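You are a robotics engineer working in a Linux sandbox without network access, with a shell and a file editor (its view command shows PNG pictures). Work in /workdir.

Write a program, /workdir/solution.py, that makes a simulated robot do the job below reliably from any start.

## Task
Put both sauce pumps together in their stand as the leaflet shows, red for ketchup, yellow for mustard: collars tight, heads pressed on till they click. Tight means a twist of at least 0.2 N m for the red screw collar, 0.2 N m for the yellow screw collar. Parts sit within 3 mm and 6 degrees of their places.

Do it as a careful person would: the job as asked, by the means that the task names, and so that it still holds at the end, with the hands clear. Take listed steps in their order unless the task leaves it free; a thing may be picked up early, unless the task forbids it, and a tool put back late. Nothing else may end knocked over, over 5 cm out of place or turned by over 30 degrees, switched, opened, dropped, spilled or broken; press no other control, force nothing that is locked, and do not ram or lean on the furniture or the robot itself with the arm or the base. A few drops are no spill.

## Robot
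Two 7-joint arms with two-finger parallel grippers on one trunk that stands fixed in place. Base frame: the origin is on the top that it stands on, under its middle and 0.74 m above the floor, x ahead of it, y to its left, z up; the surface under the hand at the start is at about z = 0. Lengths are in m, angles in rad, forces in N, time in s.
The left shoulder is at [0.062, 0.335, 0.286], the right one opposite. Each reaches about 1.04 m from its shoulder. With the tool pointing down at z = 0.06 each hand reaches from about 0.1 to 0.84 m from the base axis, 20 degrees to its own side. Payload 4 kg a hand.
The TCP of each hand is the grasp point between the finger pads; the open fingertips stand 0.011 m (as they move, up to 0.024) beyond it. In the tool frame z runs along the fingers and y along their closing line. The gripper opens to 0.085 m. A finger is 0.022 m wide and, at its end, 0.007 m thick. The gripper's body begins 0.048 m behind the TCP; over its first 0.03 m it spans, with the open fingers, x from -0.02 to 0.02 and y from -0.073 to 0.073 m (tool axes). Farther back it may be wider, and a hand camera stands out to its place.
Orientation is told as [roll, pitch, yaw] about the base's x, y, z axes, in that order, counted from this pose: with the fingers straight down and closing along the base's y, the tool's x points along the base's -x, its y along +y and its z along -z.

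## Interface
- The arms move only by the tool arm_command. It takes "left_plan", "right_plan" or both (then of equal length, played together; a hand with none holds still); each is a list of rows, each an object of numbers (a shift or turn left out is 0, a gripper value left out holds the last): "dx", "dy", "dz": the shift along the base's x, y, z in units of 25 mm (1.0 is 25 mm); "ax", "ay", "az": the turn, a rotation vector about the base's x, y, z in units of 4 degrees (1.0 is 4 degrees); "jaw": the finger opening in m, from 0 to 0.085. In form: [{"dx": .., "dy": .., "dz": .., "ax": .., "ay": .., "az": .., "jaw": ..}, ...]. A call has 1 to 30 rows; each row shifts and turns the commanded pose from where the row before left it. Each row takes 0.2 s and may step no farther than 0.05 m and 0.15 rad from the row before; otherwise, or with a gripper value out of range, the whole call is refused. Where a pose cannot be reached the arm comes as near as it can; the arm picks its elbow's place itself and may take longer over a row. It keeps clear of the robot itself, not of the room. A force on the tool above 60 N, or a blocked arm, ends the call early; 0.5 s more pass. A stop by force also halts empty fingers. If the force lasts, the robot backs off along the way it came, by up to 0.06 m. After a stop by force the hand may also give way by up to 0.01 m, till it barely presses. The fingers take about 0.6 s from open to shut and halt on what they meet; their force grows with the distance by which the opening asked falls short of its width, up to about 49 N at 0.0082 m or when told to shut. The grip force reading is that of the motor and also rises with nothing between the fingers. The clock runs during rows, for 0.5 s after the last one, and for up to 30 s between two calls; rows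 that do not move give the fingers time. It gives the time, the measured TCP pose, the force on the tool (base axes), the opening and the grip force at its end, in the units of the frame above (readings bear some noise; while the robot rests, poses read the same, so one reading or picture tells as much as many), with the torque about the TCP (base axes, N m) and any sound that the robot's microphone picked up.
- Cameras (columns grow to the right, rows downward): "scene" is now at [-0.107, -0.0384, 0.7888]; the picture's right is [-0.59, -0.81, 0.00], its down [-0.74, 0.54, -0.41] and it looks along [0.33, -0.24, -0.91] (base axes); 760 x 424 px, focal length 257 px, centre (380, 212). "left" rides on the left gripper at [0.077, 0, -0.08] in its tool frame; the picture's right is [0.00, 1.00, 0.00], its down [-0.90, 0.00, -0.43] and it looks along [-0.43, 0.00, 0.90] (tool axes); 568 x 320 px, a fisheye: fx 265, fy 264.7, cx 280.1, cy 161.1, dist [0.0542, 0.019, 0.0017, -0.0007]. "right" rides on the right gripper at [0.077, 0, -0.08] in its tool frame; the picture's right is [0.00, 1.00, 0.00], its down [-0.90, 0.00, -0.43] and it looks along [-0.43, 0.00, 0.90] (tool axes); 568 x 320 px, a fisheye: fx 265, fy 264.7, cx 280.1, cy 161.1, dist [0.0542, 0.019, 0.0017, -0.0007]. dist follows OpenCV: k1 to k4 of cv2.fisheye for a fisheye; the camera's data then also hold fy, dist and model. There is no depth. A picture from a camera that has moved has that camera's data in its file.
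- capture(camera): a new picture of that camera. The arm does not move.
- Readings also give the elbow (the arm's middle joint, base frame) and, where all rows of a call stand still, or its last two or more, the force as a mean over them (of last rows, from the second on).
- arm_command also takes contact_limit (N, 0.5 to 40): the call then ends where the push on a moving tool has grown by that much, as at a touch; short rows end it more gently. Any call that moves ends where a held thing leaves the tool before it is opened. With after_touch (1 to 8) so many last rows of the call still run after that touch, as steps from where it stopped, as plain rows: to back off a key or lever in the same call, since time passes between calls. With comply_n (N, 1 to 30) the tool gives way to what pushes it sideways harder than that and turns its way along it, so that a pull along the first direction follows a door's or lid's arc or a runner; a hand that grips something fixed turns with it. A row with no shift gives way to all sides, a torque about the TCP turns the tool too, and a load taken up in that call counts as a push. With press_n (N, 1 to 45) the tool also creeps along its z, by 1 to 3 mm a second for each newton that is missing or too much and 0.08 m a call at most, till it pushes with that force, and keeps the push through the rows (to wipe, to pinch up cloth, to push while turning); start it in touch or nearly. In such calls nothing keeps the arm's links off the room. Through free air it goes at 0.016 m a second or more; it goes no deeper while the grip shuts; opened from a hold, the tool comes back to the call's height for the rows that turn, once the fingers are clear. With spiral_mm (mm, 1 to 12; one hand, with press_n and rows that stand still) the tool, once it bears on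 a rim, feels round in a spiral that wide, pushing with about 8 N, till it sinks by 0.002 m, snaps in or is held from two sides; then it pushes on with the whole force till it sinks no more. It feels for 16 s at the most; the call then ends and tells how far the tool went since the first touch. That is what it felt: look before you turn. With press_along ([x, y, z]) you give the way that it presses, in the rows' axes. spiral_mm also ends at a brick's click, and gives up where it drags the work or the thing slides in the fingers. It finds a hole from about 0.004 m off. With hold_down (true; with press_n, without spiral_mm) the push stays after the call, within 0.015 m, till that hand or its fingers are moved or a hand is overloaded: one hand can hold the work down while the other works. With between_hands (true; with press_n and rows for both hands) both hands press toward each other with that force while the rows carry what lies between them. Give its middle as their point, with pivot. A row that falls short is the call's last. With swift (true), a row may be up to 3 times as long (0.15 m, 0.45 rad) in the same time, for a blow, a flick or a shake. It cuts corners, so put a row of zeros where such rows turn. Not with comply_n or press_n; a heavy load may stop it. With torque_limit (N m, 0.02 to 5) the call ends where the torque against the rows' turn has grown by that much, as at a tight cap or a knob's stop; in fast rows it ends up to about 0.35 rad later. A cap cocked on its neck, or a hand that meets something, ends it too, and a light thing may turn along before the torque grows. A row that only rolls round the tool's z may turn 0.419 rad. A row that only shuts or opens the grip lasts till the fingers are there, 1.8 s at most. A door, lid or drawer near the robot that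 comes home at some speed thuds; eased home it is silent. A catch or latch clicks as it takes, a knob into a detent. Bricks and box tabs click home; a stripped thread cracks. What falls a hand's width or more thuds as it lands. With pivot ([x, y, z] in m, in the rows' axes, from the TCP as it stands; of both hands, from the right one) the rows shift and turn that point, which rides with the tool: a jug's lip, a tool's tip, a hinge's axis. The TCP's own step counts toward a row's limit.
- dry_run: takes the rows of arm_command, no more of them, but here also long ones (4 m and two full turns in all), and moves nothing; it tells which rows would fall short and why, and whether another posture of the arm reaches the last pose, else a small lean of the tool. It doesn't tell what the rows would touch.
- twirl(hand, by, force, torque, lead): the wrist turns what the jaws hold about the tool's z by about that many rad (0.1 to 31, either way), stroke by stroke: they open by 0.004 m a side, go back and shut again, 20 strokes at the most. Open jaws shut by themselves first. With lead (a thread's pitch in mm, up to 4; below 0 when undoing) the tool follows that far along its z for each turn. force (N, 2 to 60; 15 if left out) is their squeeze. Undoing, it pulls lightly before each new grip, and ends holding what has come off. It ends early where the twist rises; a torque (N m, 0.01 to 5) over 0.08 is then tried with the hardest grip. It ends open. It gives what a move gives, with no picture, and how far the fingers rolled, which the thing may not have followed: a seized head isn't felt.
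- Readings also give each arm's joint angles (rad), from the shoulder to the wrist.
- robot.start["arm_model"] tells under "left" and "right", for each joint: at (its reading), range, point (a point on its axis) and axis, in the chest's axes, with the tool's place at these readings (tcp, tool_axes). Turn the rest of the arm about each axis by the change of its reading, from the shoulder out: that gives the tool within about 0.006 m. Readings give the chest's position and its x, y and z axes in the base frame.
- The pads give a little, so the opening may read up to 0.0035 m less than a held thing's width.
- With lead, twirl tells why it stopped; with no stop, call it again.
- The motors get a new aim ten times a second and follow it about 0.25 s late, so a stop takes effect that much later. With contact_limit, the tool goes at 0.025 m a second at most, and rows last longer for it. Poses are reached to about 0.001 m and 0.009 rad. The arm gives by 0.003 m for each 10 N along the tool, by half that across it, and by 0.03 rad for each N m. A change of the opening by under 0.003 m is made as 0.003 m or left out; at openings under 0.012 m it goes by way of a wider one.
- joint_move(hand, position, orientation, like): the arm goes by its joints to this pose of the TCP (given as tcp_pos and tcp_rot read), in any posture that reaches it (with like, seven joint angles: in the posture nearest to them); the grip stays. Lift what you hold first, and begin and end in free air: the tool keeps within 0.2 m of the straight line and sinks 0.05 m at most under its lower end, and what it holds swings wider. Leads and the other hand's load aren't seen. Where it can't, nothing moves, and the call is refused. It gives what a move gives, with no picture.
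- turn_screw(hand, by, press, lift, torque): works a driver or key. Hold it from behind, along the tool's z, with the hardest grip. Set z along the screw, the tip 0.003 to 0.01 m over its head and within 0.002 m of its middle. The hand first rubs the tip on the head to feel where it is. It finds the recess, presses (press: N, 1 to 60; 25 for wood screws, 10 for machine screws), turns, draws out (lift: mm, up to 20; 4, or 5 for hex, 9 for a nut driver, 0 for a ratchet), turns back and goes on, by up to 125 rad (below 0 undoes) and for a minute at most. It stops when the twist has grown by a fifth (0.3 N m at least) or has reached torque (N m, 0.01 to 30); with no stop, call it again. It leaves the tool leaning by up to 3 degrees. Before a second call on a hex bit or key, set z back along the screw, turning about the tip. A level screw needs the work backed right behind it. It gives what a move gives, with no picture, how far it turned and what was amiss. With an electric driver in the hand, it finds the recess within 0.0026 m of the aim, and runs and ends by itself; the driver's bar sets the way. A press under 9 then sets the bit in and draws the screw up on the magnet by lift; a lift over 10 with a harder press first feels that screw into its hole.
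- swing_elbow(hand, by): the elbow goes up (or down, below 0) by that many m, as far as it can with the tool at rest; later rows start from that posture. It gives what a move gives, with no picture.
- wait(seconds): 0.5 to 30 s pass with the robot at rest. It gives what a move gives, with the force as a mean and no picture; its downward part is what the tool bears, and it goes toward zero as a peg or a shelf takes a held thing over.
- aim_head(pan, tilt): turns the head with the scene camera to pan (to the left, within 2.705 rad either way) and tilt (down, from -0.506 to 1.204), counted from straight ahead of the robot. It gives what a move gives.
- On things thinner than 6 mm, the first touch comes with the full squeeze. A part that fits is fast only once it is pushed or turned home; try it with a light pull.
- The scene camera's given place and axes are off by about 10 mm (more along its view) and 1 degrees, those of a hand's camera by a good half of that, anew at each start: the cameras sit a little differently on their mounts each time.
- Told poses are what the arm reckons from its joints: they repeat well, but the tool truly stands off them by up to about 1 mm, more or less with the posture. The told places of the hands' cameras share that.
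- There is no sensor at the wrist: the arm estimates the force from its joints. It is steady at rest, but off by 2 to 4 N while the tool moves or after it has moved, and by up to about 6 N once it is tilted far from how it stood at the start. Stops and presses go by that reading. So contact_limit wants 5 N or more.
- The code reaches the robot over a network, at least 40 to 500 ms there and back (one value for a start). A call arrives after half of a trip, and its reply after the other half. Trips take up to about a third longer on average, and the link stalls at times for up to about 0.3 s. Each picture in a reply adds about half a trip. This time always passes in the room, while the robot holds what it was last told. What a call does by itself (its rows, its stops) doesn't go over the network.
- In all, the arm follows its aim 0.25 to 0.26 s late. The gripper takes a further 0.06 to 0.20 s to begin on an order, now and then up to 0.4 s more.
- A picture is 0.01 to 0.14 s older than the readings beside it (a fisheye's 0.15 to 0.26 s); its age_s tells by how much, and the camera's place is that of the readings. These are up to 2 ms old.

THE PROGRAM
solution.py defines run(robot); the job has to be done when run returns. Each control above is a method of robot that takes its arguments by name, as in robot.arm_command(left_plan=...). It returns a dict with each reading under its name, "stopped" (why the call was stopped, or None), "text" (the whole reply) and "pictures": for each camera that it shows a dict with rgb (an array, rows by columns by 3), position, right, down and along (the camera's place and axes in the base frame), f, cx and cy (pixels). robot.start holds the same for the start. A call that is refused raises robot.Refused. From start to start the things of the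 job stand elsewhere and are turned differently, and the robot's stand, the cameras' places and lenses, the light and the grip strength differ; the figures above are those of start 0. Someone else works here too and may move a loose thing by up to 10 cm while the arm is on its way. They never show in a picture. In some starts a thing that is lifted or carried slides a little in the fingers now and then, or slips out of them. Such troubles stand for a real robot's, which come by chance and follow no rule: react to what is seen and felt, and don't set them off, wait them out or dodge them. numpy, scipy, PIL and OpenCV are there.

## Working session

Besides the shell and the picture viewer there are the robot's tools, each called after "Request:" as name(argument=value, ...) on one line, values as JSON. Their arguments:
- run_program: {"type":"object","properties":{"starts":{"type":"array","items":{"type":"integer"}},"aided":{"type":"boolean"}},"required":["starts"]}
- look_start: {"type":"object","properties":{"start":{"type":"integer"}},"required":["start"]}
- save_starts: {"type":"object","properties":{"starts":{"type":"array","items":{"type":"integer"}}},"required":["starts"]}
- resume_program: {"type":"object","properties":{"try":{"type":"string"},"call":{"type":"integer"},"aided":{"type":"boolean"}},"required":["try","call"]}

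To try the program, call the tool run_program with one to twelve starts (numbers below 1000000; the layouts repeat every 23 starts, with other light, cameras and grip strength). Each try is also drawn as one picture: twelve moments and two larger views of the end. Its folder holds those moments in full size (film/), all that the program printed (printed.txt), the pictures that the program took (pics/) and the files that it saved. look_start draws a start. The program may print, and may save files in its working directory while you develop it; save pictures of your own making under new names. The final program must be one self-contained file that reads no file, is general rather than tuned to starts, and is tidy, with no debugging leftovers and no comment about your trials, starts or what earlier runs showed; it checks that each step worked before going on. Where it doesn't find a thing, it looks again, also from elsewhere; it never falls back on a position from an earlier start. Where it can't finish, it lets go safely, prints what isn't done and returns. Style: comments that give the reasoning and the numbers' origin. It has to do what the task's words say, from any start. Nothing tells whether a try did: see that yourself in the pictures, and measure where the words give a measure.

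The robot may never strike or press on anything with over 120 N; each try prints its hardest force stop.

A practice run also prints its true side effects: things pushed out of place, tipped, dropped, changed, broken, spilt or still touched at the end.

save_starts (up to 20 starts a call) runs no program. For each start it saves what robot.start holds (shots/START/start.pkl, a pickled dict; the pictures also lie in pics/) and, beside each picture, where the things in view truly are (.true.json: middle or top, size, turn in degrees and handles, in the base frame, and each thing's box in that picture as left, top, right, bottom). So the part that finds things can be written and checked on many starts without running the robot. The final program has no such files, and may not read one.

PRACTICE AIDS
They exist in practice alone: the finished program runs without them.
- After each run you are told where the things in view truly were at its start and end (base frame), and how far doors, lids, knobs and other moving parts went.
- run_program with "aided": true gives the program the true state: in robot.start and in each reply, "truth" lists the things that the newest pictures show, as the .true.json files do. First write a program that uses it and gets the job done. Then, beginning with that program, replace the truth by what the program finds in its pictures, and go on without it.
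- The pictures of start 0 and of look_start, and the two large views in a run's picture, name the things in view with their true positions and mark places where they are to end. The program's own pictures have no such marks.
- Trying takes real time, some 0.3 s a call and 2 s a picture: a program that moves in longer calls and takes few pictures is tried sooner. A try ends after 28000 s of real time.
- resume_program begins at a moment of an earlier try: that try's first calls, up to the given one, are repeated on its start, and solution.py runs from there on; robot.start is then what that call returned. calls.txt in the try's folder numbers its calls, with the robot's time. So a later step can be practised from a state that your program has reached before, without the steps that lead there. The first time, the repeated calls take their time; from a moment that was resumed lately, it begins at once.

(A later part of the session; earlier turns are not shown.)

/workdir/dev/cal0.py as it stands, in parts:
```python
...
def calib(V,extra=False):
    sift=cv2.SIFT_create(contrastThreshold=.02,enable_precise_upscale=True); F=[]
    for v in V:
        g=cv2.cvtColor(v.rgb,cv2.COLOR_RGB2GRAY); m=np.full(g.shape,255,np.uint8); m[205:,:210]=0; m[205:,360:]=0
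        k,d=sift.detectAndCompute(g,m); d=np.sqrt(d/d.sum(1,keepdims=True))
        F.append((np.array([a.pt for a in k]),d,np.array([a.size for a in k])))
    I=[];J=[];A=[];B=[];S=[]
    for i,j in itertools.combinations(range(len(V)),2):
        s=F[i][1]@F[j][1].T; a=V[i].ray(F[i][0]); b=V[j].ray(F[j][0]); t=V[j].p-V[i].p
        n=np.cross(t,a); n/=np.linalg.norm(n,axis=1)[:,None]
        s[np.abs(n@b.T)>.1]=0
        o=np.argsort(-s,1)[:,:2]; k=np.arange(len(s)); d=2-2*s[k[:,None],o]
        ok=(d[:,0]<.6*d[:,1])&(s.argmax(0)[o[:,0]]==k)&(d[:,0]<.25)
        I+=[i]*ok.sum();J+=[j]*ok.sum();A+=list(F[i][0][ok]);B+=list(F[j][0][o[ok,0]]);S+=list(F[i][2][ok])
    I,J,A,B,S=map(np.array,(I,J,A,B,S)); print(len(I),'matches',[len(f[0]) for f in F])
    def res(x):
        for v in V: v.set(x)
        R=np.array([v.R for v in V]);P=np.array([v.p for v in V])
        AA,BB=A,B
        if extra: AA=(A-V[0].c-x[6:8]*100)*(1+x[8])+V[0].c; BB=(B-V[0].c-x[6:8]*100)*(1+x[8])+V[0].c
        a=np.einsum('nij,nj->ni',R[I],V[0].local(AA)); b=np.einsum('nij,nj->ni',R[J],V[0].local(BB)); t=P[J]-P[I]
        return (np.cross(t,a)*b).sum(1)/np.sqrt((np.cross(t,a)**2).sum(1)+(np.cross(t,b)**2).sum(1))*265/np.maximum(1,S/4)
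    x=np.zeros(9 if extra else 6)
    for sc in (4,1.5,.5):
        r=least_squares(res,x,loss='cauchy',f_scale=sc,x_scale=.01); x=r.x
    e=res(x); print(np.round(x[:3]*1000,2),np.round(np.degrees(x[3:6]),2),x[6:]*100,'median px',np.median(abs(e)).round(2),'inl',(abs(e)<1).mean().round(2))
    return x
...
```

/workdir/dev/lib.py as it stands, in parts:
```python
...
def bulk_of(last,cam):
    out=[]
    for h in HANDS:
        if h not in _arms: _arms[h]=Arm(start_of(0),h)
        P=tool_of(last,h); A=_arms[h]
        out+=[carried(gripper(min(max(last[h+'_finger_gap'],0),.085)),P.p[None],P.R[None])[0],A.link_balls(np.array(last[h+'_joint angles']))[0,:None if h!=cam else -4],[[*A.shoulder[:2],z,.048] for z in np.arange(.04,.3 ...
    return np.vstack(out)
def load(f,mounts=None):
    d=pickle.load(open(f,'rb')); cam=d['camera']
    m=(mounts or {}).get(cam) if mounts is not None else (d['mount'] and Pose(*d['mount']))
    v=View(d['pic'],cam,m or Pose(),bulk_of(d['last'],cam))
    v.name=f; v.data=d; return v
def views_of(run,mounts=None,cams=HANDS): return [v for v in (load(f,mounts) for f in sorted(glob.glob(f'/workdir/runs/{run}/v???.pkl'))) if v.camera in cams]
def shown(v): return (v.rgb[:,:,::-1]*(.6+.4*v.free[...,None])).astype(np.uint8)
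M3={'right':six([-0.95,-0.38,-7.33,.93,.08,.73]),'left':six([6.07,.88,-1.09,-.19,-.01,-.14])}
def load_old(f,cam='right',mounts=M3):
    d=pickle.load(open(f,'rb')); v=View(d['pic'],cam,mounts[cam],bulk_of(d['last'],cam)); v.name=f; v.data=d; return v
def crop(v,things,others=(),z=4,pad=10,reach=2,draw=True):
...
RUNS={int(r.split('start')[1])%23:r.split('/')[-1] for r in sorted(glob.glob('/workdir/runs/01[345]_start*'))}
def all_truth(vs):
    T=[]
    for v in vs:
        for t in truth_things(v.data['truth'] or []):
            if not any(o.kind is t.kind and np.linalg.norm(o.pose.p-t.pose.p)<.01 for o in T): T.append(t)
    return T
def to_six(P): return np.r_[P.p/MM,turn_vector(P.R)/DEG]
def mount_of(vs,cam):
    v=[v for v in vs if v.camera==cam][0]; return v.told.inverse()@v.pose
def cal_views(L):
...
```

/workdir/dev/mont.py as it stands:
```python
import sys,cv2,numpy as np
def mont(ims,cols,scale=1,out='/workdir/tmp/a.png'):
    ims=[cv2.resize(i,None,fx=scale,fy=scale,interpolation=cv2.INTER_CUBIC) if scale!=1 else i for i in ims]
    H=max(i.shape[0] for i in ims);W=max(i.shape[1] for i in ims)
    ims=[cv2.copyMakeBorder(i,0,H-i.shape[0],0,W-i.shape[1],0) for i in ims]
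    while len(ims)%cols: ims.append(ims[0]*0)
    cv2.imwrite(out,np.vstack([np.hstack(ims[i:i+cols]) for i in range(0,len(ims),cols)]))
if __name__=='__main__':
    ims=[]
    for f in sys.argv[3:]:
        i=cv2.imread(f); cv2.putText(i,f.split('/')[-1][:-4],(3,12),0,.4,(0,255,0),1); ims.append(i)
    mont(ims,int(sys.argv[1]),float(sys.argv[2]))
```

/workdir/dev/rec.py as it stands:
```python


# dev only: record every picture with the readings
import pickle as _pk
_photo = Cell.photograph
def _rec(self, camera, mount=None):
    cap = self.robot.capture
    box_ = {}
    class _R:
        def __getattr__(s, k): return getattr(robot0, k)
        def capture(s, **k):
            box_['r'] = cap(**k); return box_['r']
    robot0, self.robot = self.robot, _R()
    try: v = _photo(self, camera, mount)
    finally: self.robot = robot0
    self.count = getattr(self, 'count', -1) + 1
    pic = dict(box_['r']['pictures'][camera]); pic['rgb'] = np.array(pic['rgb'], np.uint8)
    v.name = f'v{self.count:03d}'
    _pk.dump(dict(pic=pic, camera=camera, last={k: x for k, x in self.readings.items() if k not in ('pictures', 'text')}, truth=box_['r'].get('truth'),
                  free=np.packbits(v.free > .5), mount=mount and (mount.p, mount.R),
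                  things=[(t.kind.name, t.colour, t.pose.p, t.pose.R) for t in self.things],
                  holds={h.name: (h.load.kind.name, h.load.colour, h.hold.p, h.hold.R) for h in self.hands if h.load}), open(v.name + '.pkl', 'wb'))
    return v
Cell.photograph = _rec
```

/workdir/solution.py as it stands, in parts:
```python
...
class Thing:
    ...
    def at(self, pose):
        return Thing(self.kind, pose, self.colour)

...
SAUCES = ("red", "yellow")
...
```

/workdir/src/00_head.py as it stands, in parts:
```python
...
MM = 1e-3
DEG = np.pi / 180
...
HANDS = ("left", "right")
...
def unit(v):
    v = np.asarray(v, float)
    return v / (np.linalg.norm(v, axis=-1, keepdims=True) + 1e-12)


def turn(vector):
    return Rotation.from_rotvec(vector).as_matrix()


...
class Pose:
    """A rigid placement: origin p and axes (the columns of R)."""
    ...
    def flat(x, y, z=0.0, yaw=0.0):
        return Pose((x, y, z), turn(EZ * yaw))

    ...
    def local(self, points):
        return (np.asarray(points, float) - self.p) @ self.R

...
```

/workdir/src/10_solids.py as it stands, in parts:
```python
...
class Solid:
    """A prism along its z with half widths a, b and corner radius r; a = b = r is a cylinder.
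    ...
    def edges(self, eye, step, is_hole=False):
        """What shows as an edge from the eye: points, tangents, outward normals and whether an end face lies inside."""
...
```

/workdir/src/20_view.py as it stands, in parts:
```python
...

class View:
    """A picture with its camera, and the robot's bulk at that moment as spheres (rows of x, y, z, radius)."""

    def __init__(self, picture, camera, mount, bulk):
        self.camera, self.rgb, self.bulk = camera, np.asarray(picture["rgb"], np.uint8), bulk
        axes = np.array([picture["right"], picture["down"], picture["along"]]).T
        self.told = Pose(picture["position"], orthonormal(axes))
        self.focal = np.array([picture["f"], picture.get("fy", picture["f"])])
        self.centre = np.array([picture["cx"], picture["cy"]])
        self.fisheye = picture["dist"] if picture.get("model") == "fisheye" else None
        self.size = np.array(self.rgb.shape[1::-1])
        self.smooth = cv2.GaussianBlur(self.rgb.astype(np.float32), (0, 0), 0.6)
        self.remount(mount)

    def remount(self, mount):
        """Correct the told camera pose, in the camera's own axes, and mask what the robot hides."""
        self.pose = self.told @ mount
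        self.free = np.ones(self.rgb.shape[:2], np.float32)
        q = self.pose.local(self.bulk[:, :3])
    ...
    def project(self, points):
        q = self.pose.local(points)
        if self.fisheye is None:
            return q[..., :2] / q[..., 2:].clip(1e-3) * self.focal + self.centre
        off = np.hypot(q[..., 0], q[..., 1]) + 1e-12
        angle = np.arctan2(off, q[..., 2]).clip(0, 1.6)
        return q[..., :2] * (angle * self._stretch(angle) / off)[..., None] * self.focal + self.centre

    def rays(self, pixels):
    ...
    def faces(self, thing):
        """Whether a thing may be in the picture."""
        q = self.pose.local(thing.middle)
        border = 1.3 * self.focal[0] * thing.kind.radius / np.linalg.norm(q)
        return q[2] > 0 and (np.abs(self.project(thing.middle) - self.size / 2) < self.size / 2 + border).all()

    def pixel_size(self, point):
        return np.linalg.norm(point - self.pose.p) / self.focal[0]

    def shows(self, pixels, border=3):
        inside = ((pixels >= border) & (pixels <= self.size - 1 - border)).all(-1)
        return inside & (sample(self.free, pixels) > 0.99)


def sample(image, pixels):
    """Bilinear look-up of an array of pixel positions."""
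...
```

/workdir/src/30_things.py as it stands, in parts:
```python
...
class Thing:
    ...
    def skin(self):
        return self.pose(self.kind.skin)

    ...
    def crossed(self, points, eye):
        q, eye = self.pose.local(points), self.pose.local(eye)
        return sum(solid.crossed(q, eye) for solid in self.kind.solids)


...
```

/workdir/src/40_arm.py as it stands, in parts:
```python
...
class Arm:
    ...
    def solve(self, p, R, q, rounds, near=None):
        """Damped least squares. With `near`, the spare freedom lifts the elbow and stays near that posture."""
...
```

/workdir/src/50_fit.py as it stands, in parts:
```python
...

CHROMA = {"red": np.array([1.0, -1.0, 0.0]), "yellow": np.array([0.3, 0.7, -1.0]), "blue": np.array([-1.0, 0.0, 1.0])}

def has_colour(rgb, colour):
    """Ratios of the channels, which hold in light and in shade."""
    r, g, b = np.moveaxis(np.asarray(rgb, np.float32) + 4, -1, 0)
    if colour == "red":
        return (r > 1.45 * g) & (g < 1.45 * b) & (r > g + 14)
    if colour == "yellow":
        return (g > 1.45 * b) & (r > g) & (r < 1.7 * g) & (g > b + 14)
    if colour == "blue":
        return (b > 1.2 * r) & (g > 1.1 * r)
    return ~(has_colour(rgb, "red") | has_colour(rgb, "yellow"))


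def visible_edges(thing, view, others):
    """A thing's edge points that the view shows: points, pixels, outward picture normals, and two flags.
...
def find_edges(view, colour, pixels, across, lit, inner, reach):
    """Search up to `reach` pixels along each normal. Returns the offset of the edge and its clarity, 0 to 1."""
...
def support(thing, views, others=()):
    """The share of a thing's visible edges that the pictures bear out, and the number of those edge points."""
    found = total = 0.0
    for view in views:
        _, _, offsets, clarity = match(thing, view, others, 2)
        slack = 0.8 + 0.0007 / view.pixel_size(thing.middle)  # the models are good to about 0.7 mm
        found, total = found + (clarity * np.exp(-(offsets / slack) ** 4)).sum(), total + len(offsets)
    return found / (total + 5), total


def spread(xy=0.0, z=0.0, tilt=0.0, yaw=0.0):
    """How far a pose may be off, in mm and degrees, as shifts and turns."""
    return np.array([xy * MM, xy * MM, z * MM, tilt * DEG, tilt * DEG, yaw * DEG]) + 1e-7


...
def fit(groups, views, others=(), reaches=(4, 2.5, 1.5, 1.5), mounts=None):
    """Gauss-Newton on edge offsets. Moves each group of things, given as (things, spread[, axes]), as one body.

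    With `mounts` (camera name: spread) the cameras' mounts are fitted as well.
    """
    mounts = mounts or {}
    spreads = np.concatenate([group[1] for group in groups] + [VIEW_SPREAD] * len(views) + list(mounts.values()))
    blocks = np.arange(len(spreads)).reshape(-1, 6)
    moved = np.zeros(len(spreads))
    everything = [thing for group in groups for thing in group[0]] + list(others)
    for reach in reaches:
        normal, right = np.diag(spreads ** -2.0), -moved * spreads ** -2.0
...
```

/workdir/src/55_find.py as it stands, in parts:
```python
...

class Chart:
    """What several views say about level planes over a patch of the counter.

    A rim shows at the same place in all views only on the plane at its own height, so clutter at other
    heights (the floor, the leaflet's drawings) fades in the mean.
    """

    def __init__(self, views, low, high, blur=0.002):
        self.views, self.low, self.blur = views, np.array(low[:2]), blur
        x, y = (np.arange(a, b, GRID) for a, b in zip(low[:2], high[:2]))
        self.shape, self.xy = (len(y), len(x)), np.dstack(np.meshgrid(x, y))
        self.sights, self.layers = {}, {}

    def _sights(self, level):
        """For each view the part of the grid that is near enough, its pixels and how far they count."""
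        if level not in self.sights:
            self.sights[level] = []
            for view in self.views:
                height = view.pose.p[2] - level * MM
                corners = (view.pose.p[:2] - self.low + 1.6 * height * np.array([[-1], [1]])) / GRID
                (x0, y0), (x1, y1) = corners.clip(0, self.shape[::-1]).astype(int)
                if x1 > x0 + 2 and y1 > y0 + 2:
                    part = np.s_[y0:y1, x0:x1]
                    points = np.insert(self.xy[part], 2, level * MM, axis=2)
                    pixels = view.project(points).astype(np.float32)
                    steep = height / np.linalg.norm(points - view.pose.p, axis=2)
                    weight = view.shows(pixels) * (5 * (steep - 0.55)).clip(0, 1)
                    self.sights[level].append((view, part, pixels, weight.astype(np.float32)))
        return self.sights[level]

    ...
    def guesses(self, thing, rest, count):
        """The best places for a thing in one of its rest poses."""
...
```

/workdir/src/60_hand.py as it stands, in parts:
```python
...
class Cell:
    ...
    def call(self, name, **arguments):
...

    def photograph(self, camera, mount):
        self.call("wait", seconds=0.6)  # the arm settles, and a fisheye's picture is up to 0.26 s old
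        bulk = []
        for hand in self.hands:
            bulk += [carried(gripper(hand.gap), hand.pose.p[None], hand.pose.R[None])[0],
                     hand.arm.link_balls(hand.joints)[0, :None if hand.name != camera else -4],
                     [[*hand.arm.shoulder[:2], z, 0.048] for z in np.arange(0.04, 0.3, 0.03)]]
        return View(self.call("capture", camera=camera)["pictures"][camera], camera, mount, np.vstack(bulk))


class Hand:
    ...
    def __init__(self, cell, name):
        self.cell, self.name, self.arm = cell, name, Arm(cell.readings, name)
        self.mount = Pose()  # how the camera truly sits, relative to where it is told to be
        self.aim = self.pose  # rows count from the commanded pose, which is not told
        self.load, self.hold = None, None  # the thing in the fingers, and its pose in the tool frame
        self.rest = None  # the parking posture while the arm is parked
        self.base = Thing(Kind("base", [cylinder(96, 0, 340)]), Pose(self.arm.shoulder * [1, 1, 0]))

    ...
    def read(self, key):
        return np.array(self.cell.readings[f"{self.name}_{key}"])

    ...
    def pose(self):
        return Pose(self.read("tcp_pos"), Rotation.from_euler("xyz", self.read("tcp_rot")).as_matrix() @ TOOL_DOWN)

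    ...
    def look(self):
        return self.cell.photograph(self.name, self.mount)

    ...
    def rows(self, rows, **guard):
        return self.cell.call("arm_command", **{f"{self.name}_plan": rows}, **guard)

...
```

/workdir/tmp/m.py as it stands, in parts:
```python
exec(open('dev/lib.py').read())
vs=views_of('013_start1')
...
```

View /workdir/tmp/a.png

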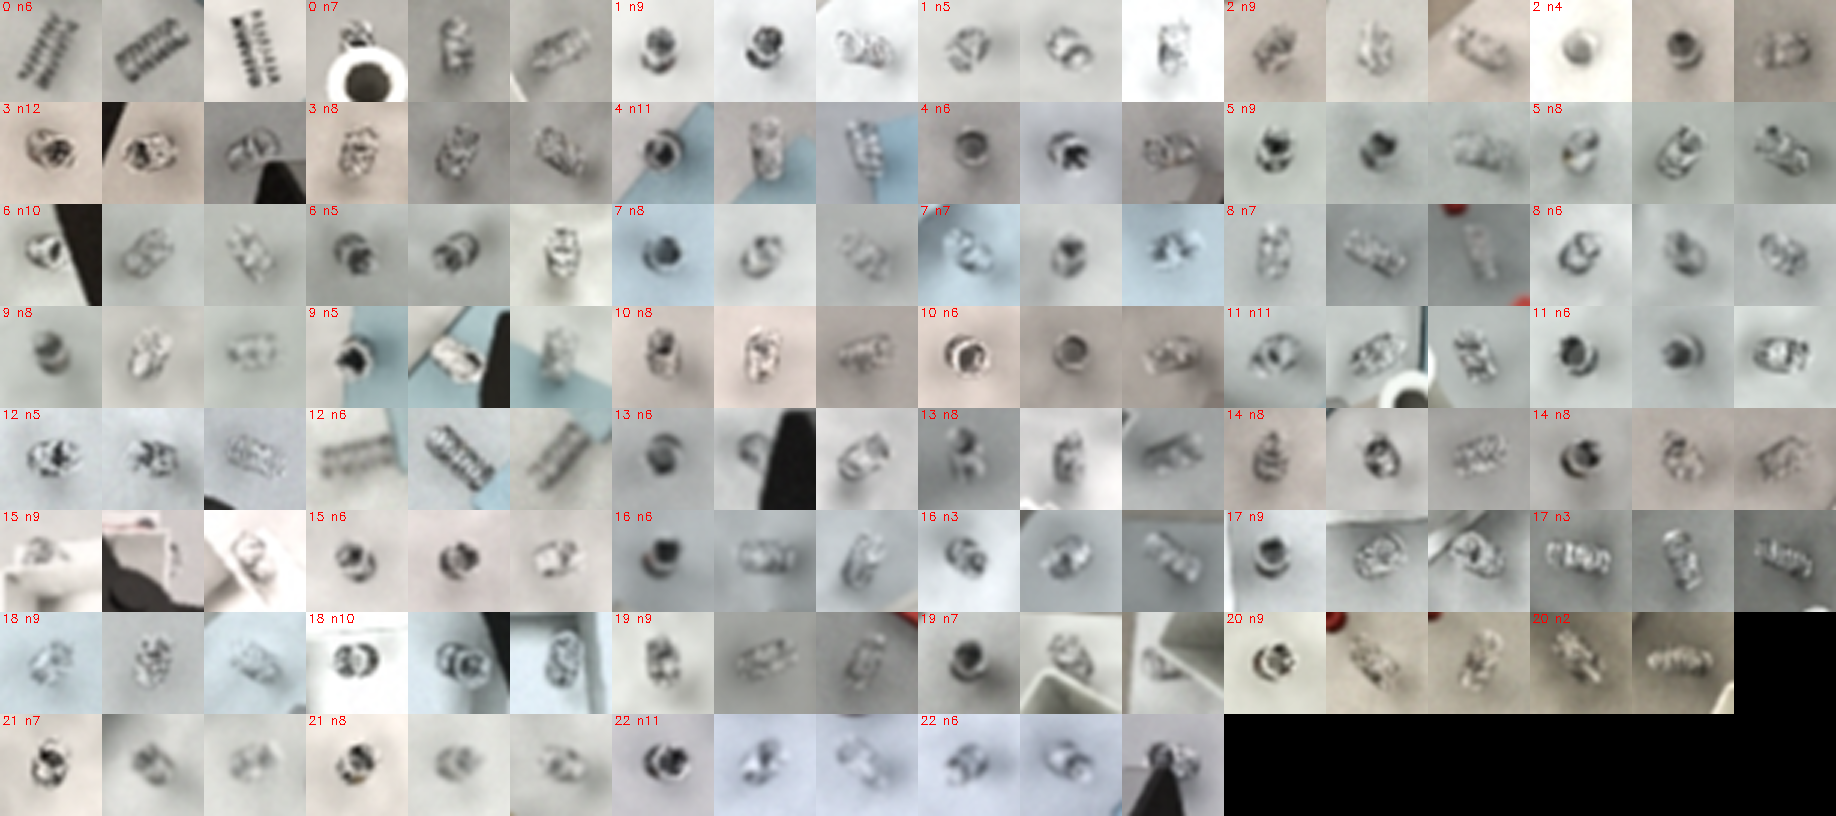

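```bash
cd /workdir && python3 - <<'E'
s=open('src/20_view.py').read()
s=s.replace('''class View:
''','''class Camera:
    """What is learnt about a camera: how it truly sits, relative to its told pose, and its colour cast."""

    def __init__(self, name):
        self.name, self.mount, self.gains = name, Pose(), np.ones(3, np.float32)


class View:
''')
s=s.replace("def __init__(self, picture, camera, mount, bulk):","def __init__(self, picture, camera, bulk):")
s=s.replace('''        self.smooth = cv2.GaussianBlur(self.rgb.astype(np.float32), (0, 0), 0.6)
        self.remount(mount)

    def remount(self, mount):
        """Correct the told camera pose, in the camera's own axes, and mask what the robot hides."""
        self.pose = self.told @ mount
''','''        self.develop()

    def develop(self):
        """Apply what is known of the camera, and mask what the robot hides."""
        self.pose = self.told @ self.camera.mount
        self.smooth = cv2.GaussianBlur(self.rgb * self.camera.gains, (0, 0), 0.6)
''')
open('src/20_view.py','w').write(s)

s=open('src/60_hand.py').read()
s=s.replace("def photograph(self, camera, mount):","def photograph(self, camera):").replace("hand.name != camera else","hand.camera is not camera else")
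s=s.replace('''        return View(self.call("capture", camera=camera)["pictures"][camera], camera, mount, np.vstack(bulk))''','''        return View(self.call("capture", camera=camera.name)["pictures"][camera.name], camera, np.vstack(bulk))''')
s=s.replace('''        self.mount = Pose()  # how the camera truly sits, relative to where it is told to be
''','''        self.camera = Camera(name)
''').replace("self.cell.photograph(self.name, self.mount)","self.cell.photograph(self.camera)")
open('src/60_hand.py','w').write(s)

s=open('src/50_fit.py').read()
s=s.replace("return (b > 1.2 * r) & (g > 1.1 * r)","return (b > 1.08 * r) & (g > 1.05 * r) & (b < 1.15 * g)  # the board is a pale blue")
s=s.replace('"blue": np.array([-1.0, 0.0, 1.0])','"blue": np.array([-3.0, 1.0, 2.0])')
s=s.replace("With `mounts` (camera name: spread)","With `mounts` (camera: spread)")
s=s.replace('''            for view in views:
                if view.camera == camera:
                    view.pose = view.pose @ Pose(block[:3], turn(block[3:]))
''','''            camera.mount = camera.mount @ Pose(block[:3], turn(block[3:]))
            for view in views:
                view.pose = view.told @ view.camera.mount
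''')
open('src/50_fit.py','w').write(s)

s=open('src/55_find.py').read()
s=s.replace('''    def __init__(self, views, low, high, blur=0.002):
        self.views, self.low, self.blur = views, np.array(low[:2]), blur
''','''    def __init__(self, views, low, high, known=(), blur=0.002):
        self.views, self.low, self.blur = views, np.array(low[:2]), blur
        self.open = [unexplained(view, known) for view in views]
''')
s=s.replace("            for view in self.views:\n                height","            for view, mask in zip(self.views, self.open):\n                height")
s=s.replace("weight = view.shows(pixels) * (5","weight = view.shows(pixels) * sample(mask, pixels) * (5")
s=s.replace('''class Chart:''','''def unexplained(view, known):
    """1 where a picture's edges and colours are not those of the things already known."""
    mask = np.ones(view.free.shape, np.float32)
    for thing in filter(view.faces, known):
        for piece in [thing, *thing.marks]:
            for pixel in visible_edges(piece, view, ())[1].round().astype(int).tolist():
                cv2.circle(mask, pixel, 3, 0, -1)
            if piece.colour in SAUCES or piece.kind is LEAFLET:
                for solid in piece.kind.solids:
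                    points = piece.pose(solid.skin(0.02))
                    pixels = view.project(points[view.pose.local(points)[:, 2] > 0]).astype(np.int32)
                    if len(pixels):
                        cv2.fillConvexPoly(mask, cv2.convexHull(pixels), 0)
    return mask


def balance(camera, views):
    """Find the colour cast. The steel counter is grey; the floor and the paper are warmer, the boards few."""
    points = np.mgrid[0.1:0.7:0.01, -0.4:0.4:0.01, 0:1].reshape(3, -1).T
    pixels = [(view, view.project(points)) for view in views if view.camera is camera]
    rgb = np.vstack([sample(view.smooth, at[view.shows(at)]) for view, at in pixels])
    logs = np.log(rgb[(rgb.min(1) > 60) & (rgb.max(1) < 245) & has_colour(rgb, None)])
    logs -= logs.mean(1, keepdims=True)
    cool = np.argsort(logs[:, 2] - logs[:, 0])[int(0.55 * len(logs)):int(0.8 * len(logs))]
    camera.gains = camera.gains * np.exp(-np.median(logs[cool], axis=0))


class Chart:''')
open('src/55_find.py','w').write(s)

s=open('dev/lib.py').read()
a=s.index('def load(f'); b=s.index('def shown')
s=s[:a]+'''def cams_of(mounts=None):
    C={n:Camera(n) for n in ('left','right','scene')}
    for n,m in (mounts or {}).items(): C[n].mount=m
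    return C
def load(f,C=None):
    d=pickle.load(open(f,'rb')); cam=d['camera']
    if C is None:
        C=cams_of({cam:Pose(*d['mount'])} if d['mount'] else None); C[cam].gains=d.get('gains',C[cam].gains)
    v=View(d['pic'],C[cam],bulk_of(d['last'],cam))
    v.name=f; v.data=d; return v
def views_of(run,mounts=None,cams=HANDS,bal=True,n=None):
    C=cams_of(mounts)
    vs=[v for v in (load(f,C) for f in sorted(glob.glob(f'/workdir/runs/{run}/v???.pkl'))[:n]) if v.camera.name in cams]
    if bal:
        for c in cams: balance(C[c],vs[:16])
        for v in vs: v.develop()
    return vs
'''+s[b:]
s=s.replace("def load_old(f,cam='right',mounts=M3):","C3=cams_of(M3)\ndef load_old(f,cam='right'):").replace("View(d['pic'],cam,mounts[cam],bulk_of","View(d['pic'],C3[cam],bulk_of")
s=s.replace("if v.camera==cam][0]","if v.camera.name==cam][0]")
s+='''def cams(vs): return list({v.camera.name:v.camera for v in vs}.values())
'''
open('dev/lib.py','w').write(s)

s=open('dev/rec.py').read()
s=s.replace("def _rec(self, camera, mount=None):","def _rec(self, camera):").replace("_photo(self, camera, mount)","_photo(self, camera)").replace("['pictures'][camera]","['pictures'][camera.name]").replace("camera=camera, last","camera=camera.name, last").replace("free=np.packbits(v.free > .5), mount=mount and (mount.p, mount.R),","mount=(camera.mount.p, camera.mount.R), gains=camera.gains,")
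open('dev/rec.py','w').write(s)
E
cat > tmp/t.py <<'E'
exec(open('dev/lib.py').read())
out={};ST={}
for L in sorted(RUNS):
    t0=time.time()
    vs=views_of(RUNS[L]); T=[t for t in all_truth(vs) if t.true_tilt==0]; P0={id(t):t.pose for t in T}
    S=np.array([5*MM,5*MM,10*MM,.6*DEG,.6*DEG,.6*DEG])
    G=[t for t in T if t.kind in (BOARD,LID)]; O=[t for t in T if t not in G]
    fit([([t],spread(2,.3,.1,2)) for t in G],vs,O,(12,8,6,4,3,2),{c:S for c in cams(vs)})
    for v in vs: v.develop()
    G=[t for t in T if t.kind in (BOARD,LID,JAR,COLLAR,HEAD,BARREL,PLUNGER)]; O=[t for t in T if t not in G]
    fit([([t],spread(5,.3,.1,4)) for t in G],vs,O,(4,3,2,1.5),{c:S for c in cams(vs)})
    for v in vs: v.develop()
    out[L]={c.name:to_six(c.mount) for c in cams(vs)}
    ch=Chart(vs,(0,-.5),(.9,.5)); g=ch.guesses(Thing(STAND),STAND.rests[0],3); st=g[0][1]
    opts=[st,st.at(st.pose@Pose.flat(0,0,0,np.pi))]; sc=[]
    for o in opts: fit([([o],spread(5,.3,.1,4))],vs,T,(5,4,3,2,1.5)); sc.append([round(support(m,vs,[o,*T])[0],2) for m in o.marks]+[round(support(o,vs,T)[0],2)])
    st=opts[int(sum(sc[1])>sum(sc[0]))]; ST[L]=(st.pose.p,st.pose.R)
    print(L,[np.log(c.gains).round(2) for c in cams(vs)],[round(float(s),2) for s,_ in g],st.pose.p.round(4),round(st.pose.yaw/DEG,1),np.array(sc).ravel(),[(str(t),((t.pose.p-P0[id(t)].p)/MM).round(),support(t,vs,[])[1]) for t in G if np.linalg.norm(t.pose.p-P0[id(t)].p)>.005])
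pickle.dump(out,open('tmp/mounts.pkl','wb')); pickle.dump(ST,open('tmp/stands.pkl','wb'))
E
python3 tmp/t.py
```

```text
0 [array([-0.02, -0.01,  0.03], dtype=float32), array([-0.03, -0.  ,  0.03], dtype=float32)] [0.44, 0.24] [ 0.551 -0.149  0.003] -0.1 [0.   0.   0.51 0.18 0.39 0.56] []
1 [array([-0.01, -0.01,  0.01], dtype=float32), array([ 0.01, -0.  , -0.01], dtype=float32)] [0.36, 0.14] [ 0.497 -0.069  0.003] 135.1 [0.   0.   0.47 0.25 0.41 0.51] []
2 [array([-0.02, -0.01,  0.03], dtype=float32), array([-0.05, -0.  ,  0.05], dtype=float32)] [0.47] [ 0.496 -0.07   0.003] 135.0 [0.   0.   0.5  0.29 0.37 0.54] []
3 [array([-0.02, -0.01,  0.03], dtype=float32), array([-0.07, -0.  ,  0.07], dtype=float32)] [0.43, 0.23, 0.21] [0.451 0.05  0.002] 90.0 [0.   0.   0.51 0.19 0.18 0.57] []
4 [array([ 0.02,  0.  , -0.02], dtype=float32), array([-0.02,  0.  ,  0.02], dtype=float32)] [0.51, 0.24] [ 0.496 -0.07   0.003] 135.0 [0.   0.   0.52 0.21 0.34 0.55] []
5 [array([ 0.01, -0.02,  0.02], dtype=float32), array([ 0.01, -0.02,  0.01], dtype=float32)] [0.46, 0.23, 0.21] [ 0.496 -0.071  0.003] 135.1 [0.   0.   0.5  0.27 0.34 0.54] []
6 [array([ 0.  , -0.02,  0.02], dtype=float32), array([-0.01, -0.02,  0.03], dtype=float32)] [0.49, 0.25] [ 0.496 -0.07   0.003] 135.1 [0.   0.   0.5  0.24 0.29 0.54] []
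7 [array([ 0.01, -0.01,  0.  ], dtype=float32), array([ 0.08, -0.02, -0.06], dtype=float32)] [0.46, 0.2] [ 0.496 -0.07   0.003] 135.1 [0.   0.   0.49 0.09 0.3  0.52] []
8 [array([ 0.01, -0.01,  0.  ], dtype=float32), array([ 0.01, -0.02,  0.  ], dtype=float32)] [0.47, 0.27, 0.21] [0.551 0.149 0.003] -180.0 [0.   0.   0.49 0.24 0.22 0.53] []
9 [array([-0.02, -0.01,  0.03], dtype=float32), array([ 0.  , -0.02,  0.02], dtype=float32)] [0.44, 0.24] [ 0.496 -0.07   0.003] 135.1 [0.   0.   0.45 0.31 0.35 0.49] []
10 [array([-0.05,  0.01,  0.05], dtype=float32), array([-0.04,  0.  ,  0.04], dtype=float32)] [0.43, 0.22, 0.15] [ 0.497 -0.07   0.003] 135.1 [0.   0.   0.48 0.33 0.35 0.52] []
11 [array([ 0.01, -0.02,  0.  ], dtype=float32), array([ 0.02, -0.01, -0.  ], dtype=float32)] [0.48, 0.22] [ 0.496 -0.07   0.003] 135.0 [0.   0.   0.5  0.28 0.36 0.54] []
12 [array([-0.01, -0.01,  0.02], dtype=float32), array([ 0.02, -0.01, -0.01], dtype=float32)] [0.41, 0.19, 0.19] [ 0.451 -0.05   0.002] 90.0 [0.   0.   0.46 0.   0.15 0.52] []
13 [array([-0., -0.,  0.], dtype=float32), array([ 0.01, -0.01, -0.  ], dtype=float32)] [0.46, 0.25] [ 0.451 -0.149  0.002] -0.0 [0.38 0.53 0.53 0.   0.   0.48] []
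14 [array([-0.04,  0.  ,  0.04], dtype=float32), array([-0.01, -0.01,  0.02], dtype=float32)] [0.42, 0.2] [0.426 0.    0.003] 135.0 [0.33 0.31 0.54 0.   0.   0.5 ] []
15 [array([-0.02, -0.  ,  0.02], dtype=float32), array([-0.03,  0.01,  0.02], dtype=float32)] [0.39, 0.21] [ 0.496 -0.07   0.003] 135.1 [0.   0.   0.47 0.26 0.36 0.5 ] []
16 [array([ 0.03, -0.01, -0.02], dtype=float32), array([ 0.03, -0.01, -0.02], dtype=float32)] [0.47, 0.23, 0.21] [ 0.496 -0.07   0.002] 135.0 [0.14 0.26 0.51 0.   0.   0.48] []
17 [array([ 0.02, -0.01, -0.01], dtype=float32), array([ 0.01, -0.01,  0.  ], dtype=float32)] [0.48, 0.23] [ 0.496 -0.07   0.003] 135.1 [0.   0.   0.53 0.24 0.32 0.57] []
18 [array([ 0.01, -0.01, -0.  ], dtype=float32), array([ 0.05, -0.01, -0.04], dtype=float32)] [0.45, 0.23, 0.21] [ 0.496 -0.071  0.003] 135.0 [0.   0.   0.51 0.33 0.38 0.55] []
19 [array([-0.  , -0.01,  0.01], dtype=float32), array([-0.01, -0.01,  0.02], dtype=float32)] [0.47, 0.22] [ 0.497 -0.07   0.003] 135.0 [0.   0.   0.49 0.33 0.39 0.53] []
20 [array([-0.02, -0.02,  0.05], dtype=float32), array([-0.06, -0.02,  0.07], dtype=float32)] [0.45, 0.23, 0.22] [0.55  0.149 0.003] 179.9 [0.   0.   0.51 0.4  0.37 0.56] []
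21 [array([-0.03, -0.  ,  0.04], dtype=float32), array([-0.01, -0.01,  0.02], dtype=float32)] [0.45, 0.23] [ 0.496 -0.07   0.003] 135.0 [0.   0.   0.5  0.18 0.4  0.53] []
22 [array([ 0.05,  0.01, -0.06], dtype=float32), array([ 0.01,  0.01, -0.02], dtype=float32)] [0.46, 0.2] [ 0.496 -0.07   0.003] 135.0 [0.   0.   0.47 0.25 0.38 0.51] []
```

```bash
cd /workdir && cat > dev/dims.py <<'E'
# dev: per edge class (solid, rim) fit of outward shift and height shift, with poses and mounts
import copy
def classes(kind):
    out=[]
    for i,s in enumerate(kind.solids):
        for h,x in (('',s),('h',s.hole)):
            for r in (x.rims if x else ''):
                y=Solid(x.a,x.b,x.r,x.z0,x.z1,s.at,None,r); out.append((f'{kind.name}{i}{h}.{r}',y,h=='h'))
    return out
def edge_rows(t,v,others,reach):
    eye,size=v.pose.p,v.pixel_size(t.middle); step=MM*round(min(max(2.5*size,t.kind.radius/40),.012)/MM+.5); rows=[]
    for name,s,hole in classes(t.kind):
        P,T,N,lit=s.edges(t.pose.local(eye),step,hole)
        if not len(P): continue
        ax=t.pose.R@s.at.axis; nl=N@s.at.R
        P,T,N=t.pose(P),T@t.pose.R.T,N@t.pose.R.T; px=v.project(P); k=v.shows(px)&(v.pose.local(P)[:,2]>0)
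        for o in [t,*others]:
            if k.any(): k[k]=o.crossed(P[k],eye)<.0004
        if not k.any(): continue
        P,T,N,lit,px,nl=P[k],T[k],N[k],lit[k],px[k],nl[k]
        ac=unit(v.project(P+1e-4*T)-px)[:,::-1]*[-1,1]; ac*=np.sign(((v.project(P+1e-3*N)-px)*ac).sum(1)+1e-9)[:,None]
        inner=t.crossed(eye+2*v.rays(px+1.5*ac),eye)>0
        g=((v.project(P[:,None]+1e-5*np.eye(3))-px[:,None])*ac[:,None]).sum(2)/1e-5
        o,c=find_edges(v,t.colour,px,ac,lit,inner,reach)
        sg=-1 if hole else 1; gn=(g*N).sum(1)*sg
        cols={name+'.r':gn} if s.round else {name+'.a':gn*nl[:,0]**2,name+'.b':gn*nl[:,1]**2}
        if name[-1] in 'tb': cols[name+'.z']=g@ax
        if not s.round or np.abs(s.at.p[:2]).max()>0:
            cols[name[:-2]+'.x']=g@t.pose.R[:,0]; cols[name[:-2]+'.y']=g@t.pose.R[:,1]
        cols['px.'+('c' if t.colour in CHROMA else str(t.colour))]=np.where(inner&(t.colour in CHROMA),0,1000.)
        rows.append((name,P,g,o,c,cols))
    return rows
def dims(sets,kinds,reach=2,fixed=(),prior=1.5,show=True):
    """sets: [(views,things(with .sp spread),others)]"""
    idx={};sig=[]
    def col(n,s):
        if n not in idx: idx[n]=len(sig); sig.append(s)
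        return idx[n]
    R=[];stat={}
    for si,(vs,T,O) in enumerate(sets):
        for vi,v in enumerate(vs):
            for ti,t in enumerate(T):
                if not v.faces(t): continue
                rest=[o for o in T+O if o is not t and np.linalg.norm(o.middle-t.middle)<.3]
                for name,P,g,o,c,cols in edge_rows(t,v,rest,reach):
                    st=stat.setdefault(name,[0,0]); st[0]+=len(c); st[1]+=c.sum()
                    bt=np.hstack([g,np.cross(P-t.pose.p,g)]); bc=np.hstack([g@v.pose.R,np.cross(P-v.pose.p,g)@v.pose.R])
                    I=[col(('t',si,ti,k),t.sp[k]) for k in range(6)]+[col(('v',si,vi,k),VIEW_SPREAD[k]) for k in range(6)]+[col(('m',si,v.camera.name,k),(.005,.01)[k>2]) for k in range(6)]
                    I+=[col(n,1e-7 if any(n.endswith(f) or n==f for f in fixed) else prior*MM) for n in cols]
                    R.append((np.array(I),np.hstack([bt,-bc,-bc,np.array(list(cols.values())).T]),o,c))
    sig=np.array(sig); x=np.zeros(len(sig))
    for it in range(6):
        H=np.zeros((len(sig),)*2); b=np.zeros(len(sig)); E=[]
        for I,J,o,c in R:
            e=o-J@x[I]; w=c*2/(1+(e/(.5 if it else 1.5))**2); H[np.ix_(I,I)]+=J.T@(w[:,None]*J); b[I]+=J.T@(w*o); E.append(e[c>.5])
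        Hn=H*np.outer(sig,sig)+np.eye(len(sig)); x=sig*np.linalg.solve(Hn,b*sig)
    sd=sig*np.sqrt(np.diag(np.linalg.inv(Hn)))
    print('median px',np.median(abs(np.concatenate(E))).round(3),'view rms',np.sqrt(np.mean([[x[idx[n[:3]+(k,)]]**2 for k in range(6)] for n in idx if n[0]=='v' and n[-1]==0],0))/([MM]*3+[DEG]*3),[(n,round(x[i]*1000,2)) for n,i in idx.items() if isinstance(n,str) and n.startswith('px')])
    for k in kinds:
        for name,s,h in classes(k):
            if name not in stat: continue
            base={'r':s.a,'a':s.a,'b':s.b,'z':s.z1 if name[-1]=='t' else s.z0,'x':s.at.p[0],'y':s.at.p[1]}
            print(f'{name:14s} n={stat[name][0]:5d} clear={stat[name][1]/stat[name][0]:.2f} ',' '.join(f"{q}={(base[q]+x[idx[n]])*1000*(2 if q in 'rab' else 1):.1f}({x[idx[n]]*1000:+.1f}±{sd[idx[n]]*1000:.1f})" for q in 'rabzxy' if (n:=(name if q in 'rabz' else name[:-2])+'.'+q) in idx and sig[idx[n]]>1e-6))
    return x,idx
E
cat > tmp/t.py <<'E'
exec(open('dev/lib.py').read()); exec(open('dev/dims.py').read())
vs=[load_old(f) for f in sorted(glob.glob('runs/006_start3/stand?.pkl'))+sorted(glob.glob('runs/005_start3/stand*.pkl'))[:8]+sorted(glob.glob('runs/005_start3/part?.pkl'))]+[load_old(f,'left') for f in sorted(glob.glob('runs/006_start3/lstand?.pkl'))]
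T=[t for t in all_truth(vs) if t.true_tilt==0]
st=Thing(STAND,Pose.flat(.45,.05,0,90*DEG))
G=[st]+[t for t in T if t.kind in (BOARD,LID,JAR,COLLAR,HEAD,BARREL,PLUNGER)]; O=[t for t in T if t not in G]
S=np.array([5*MM,5*MM,10*MM,.6*DEG,.6*DEG,.6*DEG])
fit([([t],spread(1,.01,.01,1)) for t in G],vs,O,(3,2,1.5),{c:S for c in cams(vs)})
print(st.pose.p,st.pose.yaw/DEG,[to_six(c.mount) for c in cams(vs)])
for t in G: t.sp=spread(1,.01,.01,1)
dims([(vs,G,O)],[STAND,BOARD,JAR,LID,BARREL,PLUNGER,COLLAR,HEAD],fixed=['stand0.x','stand0.y','stand0.t.z','jar0.x','jar0.y','jar0h.x','jar0h.y','jar0.t.z','jar0h.t.z','lid1.x','lid1.y','lid2.t.z','lid2h.t.z','barrel3.t.z','barrel3h.t.z','plunger1.t.z','plunger0.b.z','collar0.b.z','collar1.t.z','collar1h.t.z','head1.t.z','board0.x','board0.y','board0.b.z','px.None','px.c'])
mont([crop(v,[st],T,z=620,pad=5) for v in vs[1:9:2]+vs[-2:]],3)
E
python3 tmp/t.py
```

```text
[0.45 0.05 0.  ] 89.97408237473623 [array([-0.728,  0.429, -8.099,  0.977,  0.035,  0.744]), array([ 6.46 ,  1.416, -1.752, -0.184, -0.09 , -0.12 ])]
median px 0.209 view rms [0.241 0.186 0.251 0.043 0.036 0.037] [('px.None', np.float64(0.0)), ('px.c', np.float64(0.0))]
stand0.t       n= 2905 clear=0.92  a=228.2(+0.1±0.1) b=138.6(+0.3±0.0)
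stand1.t       n= 2280 clear=0.65  a=66.4(+0.7±0.0) b=118.6(+0.8±0.0) z=60.4(+5.4±0.1) x=-52.0(+0.5±0.0) y=0.1(+0.1±0.0)
stand1.b       n= 1023 clear=0.90  a=66.5(+0.8±0.1) b=118.4(+0.7±0.1) z=7.4(+1.4±0.2) x=-52.0(+0.5±0.0) y=0.1(+0.1±0.0)
stand1.s       n=  809 clear=0.79  a=65.7(+0.3±1.1) b=117.7(+0.3±1.1) x=-52.0(+0.5±0.0) y=0.1(+0.1±0.0)
stand1h.t      n= 2170 clear=0.70  a=60.2(+0.1±0.0) b=112.6(+0.3±0.0) z=59.7(+4.7±0.1) x=-52.0(+0.5±0.1) y=0.0(+0.0±0.0)
stand2.t       n= 1976 clear=0.68  a=67.0(+1.0±0.0) b=118.9(+0.9±0.0) z=60.2(+5.2±0.1) x=52.1(-0.4±0.1) y=0.0(+0.0±0.0)
stand2.b       n=  791 clear=0.84  a=65.7(+0.4±0.1) b=118.4(+0.7±0.1) z=6.8(+0.8±0.2) x=52.1(-0.4±0.1) y=0.0(+0.0±0.0)
stand2.s       n=  733 clear=0.71  a=65.9(+0.4±1.1) b=117.9(+0.4±1.1) x=52.1(-0.4±0.1) y=0.0(+0.0±0.0)
stand2h.t      n= 1874 clear=0.79  a=60.2(+0.1±0.0) b=112.4(+0.2±0.0) z=59.9(+4.9±0.1) x=52.2(-0.3±0.1) y=0.0(+0.0±0.0)
stand3.t       n=  266 clear=0.19  r=4.8(-2.6±0.2) z=9.2(+1.2±0.5) x=-103.4(-0.4±0.3) y=-58.1(-0.1±0.3)
stand4.t       n=  277 clear=0.19  r=5.2(-2.4±0.2) z=9.1(+1.1±0.4) x=-103.4(-0.4±0.3) y=57.9(-0.1±0.2)
stand5.t       n=  157 clear=0.10  r=5.0(-2.5±0.3) z=7.8(-0.2±0.7) x=103.2(+0.2±0.4) y=-58.2(-0.2±0.5)
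stand6.t       n=  153 clear=0.10  r=5.2(-2.4±0.3) z=8.3(+0.3±0.7) x=102.9(-0.1±0.4) y=57.9(-0.1±0.4)
jar0.t         n=  455 clear=0.80  a=58.0(+0.0±0.1) b=110.2(+0.1±0.1)
jar0.b         n=  541 clear=0.79  a=56.7(-0.6±0.2) b=106.3(-1.9±0.3) z=0.5(+0.5±0.3)
jar0.s         n=   57 clear=0.89  a=57.6(-0.2±0.4) b=110.0(-0.0±1.5)
jar0h.t        n=  433 clear=0.72  a=52.3(-0.8±0.1) b=104.7(-0.7±0.1)
lid1.t         n= 1820 clear=0.96  a=58.5(+0.3±0.0) b=110.7(+0.4±0.1) z=10.2(+1.2±0.1)
lid1.b         n=  823 clear=0.98  a=58.4(+0.2±0.1) b=111.1(+0.5±0.1) z=9.5(+3.5±0.1)
lid1.s         n=    2 clear=1.00  a=58.0(-0.0±1.5) b=109.7(-0.1±0.6)
lid2.t         n=  546 clear=0.68  r=34.6(+0.3±0.1)
lid2.s         n=  178 clear=0.48  r=34.4(+0.2±0.1)
lid2h.t        n=  414 clear=0.80  r=27.8(+0.6±0.1)
barrel0.s      n=  366 clear=0.86  r=9.1(-0.4±0.1)
barrel2.s      n=  815 clear=0.73  r=25.7(-0.2±0.0)
barrel3.t      n=  947 clear=0.93  r=34.6(+0.3±0.0)
barrel3.b      n=  423 clear=0.96  r=34.0(-0.0±0.1) z=112.2(+2.2±0.1)
barrel3h.t     n=  540 clear=0.92  r=19.4(-0.3±0.0)
plunger0.t     n=  610 clear=0.79  r=18.9(-0.0±0.0) z=11.1(+1.1±0.1)
plunger0.b     n=  333 clear=0.87  r=16.0(-1.5±0.1)
plunger0.s     n=  202 clear=0.84  r=18.5(-0.3±0.1)
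plunger1.t     n=  552 clear=0.83  r=10.2(+0.1±0.0)
plunger1.s     n= 1388 clear=0.80  r=10.2(+0.1±0.0)
collar0.t      n= 1279 clear=0.96  r=45.0(-0.0±0.0) z=17.8(-0.2±0.1)
collar0.b      n=  592 clear=0.97  r=42.7(-1.2±0.1)
collar0.s      n=  296 clear=0.88  r=45.1(+0.0±0.1)
collar1.t      n=  592 clear=0.42  r=18.3(-0.9±0.1)
collar1h.t     n=  476 clear=0.86  r=11.3(-0.4±0.1)
head0.b        n=  413 clear=0.88  r=26.0(+0.0±0.1) z=1.0(+1.0±0.2)
head0.s        n=  194 clear=0.83  r=26.9(+0.5±0.1)
head1.t        n= 1296 clear=0.94  r=35.2(+0.1±0.0)
head1.b        n=  615 clear=0.91  r=35.9(+0.4±0.1) z=29.5(+4.5±0.1)
head2.s        n= 1162 clear=0.96  r=7.6(+0.3±0.0) x=0.8(+0.8±0.1) y=-13.0(-0.0±1.5)
head3.s        n=  286 clear=0.86  r=7.0(-0.0±0.1) x=1.2(+1.2±0.2) y=-68.7(+0.3±0.1)
```

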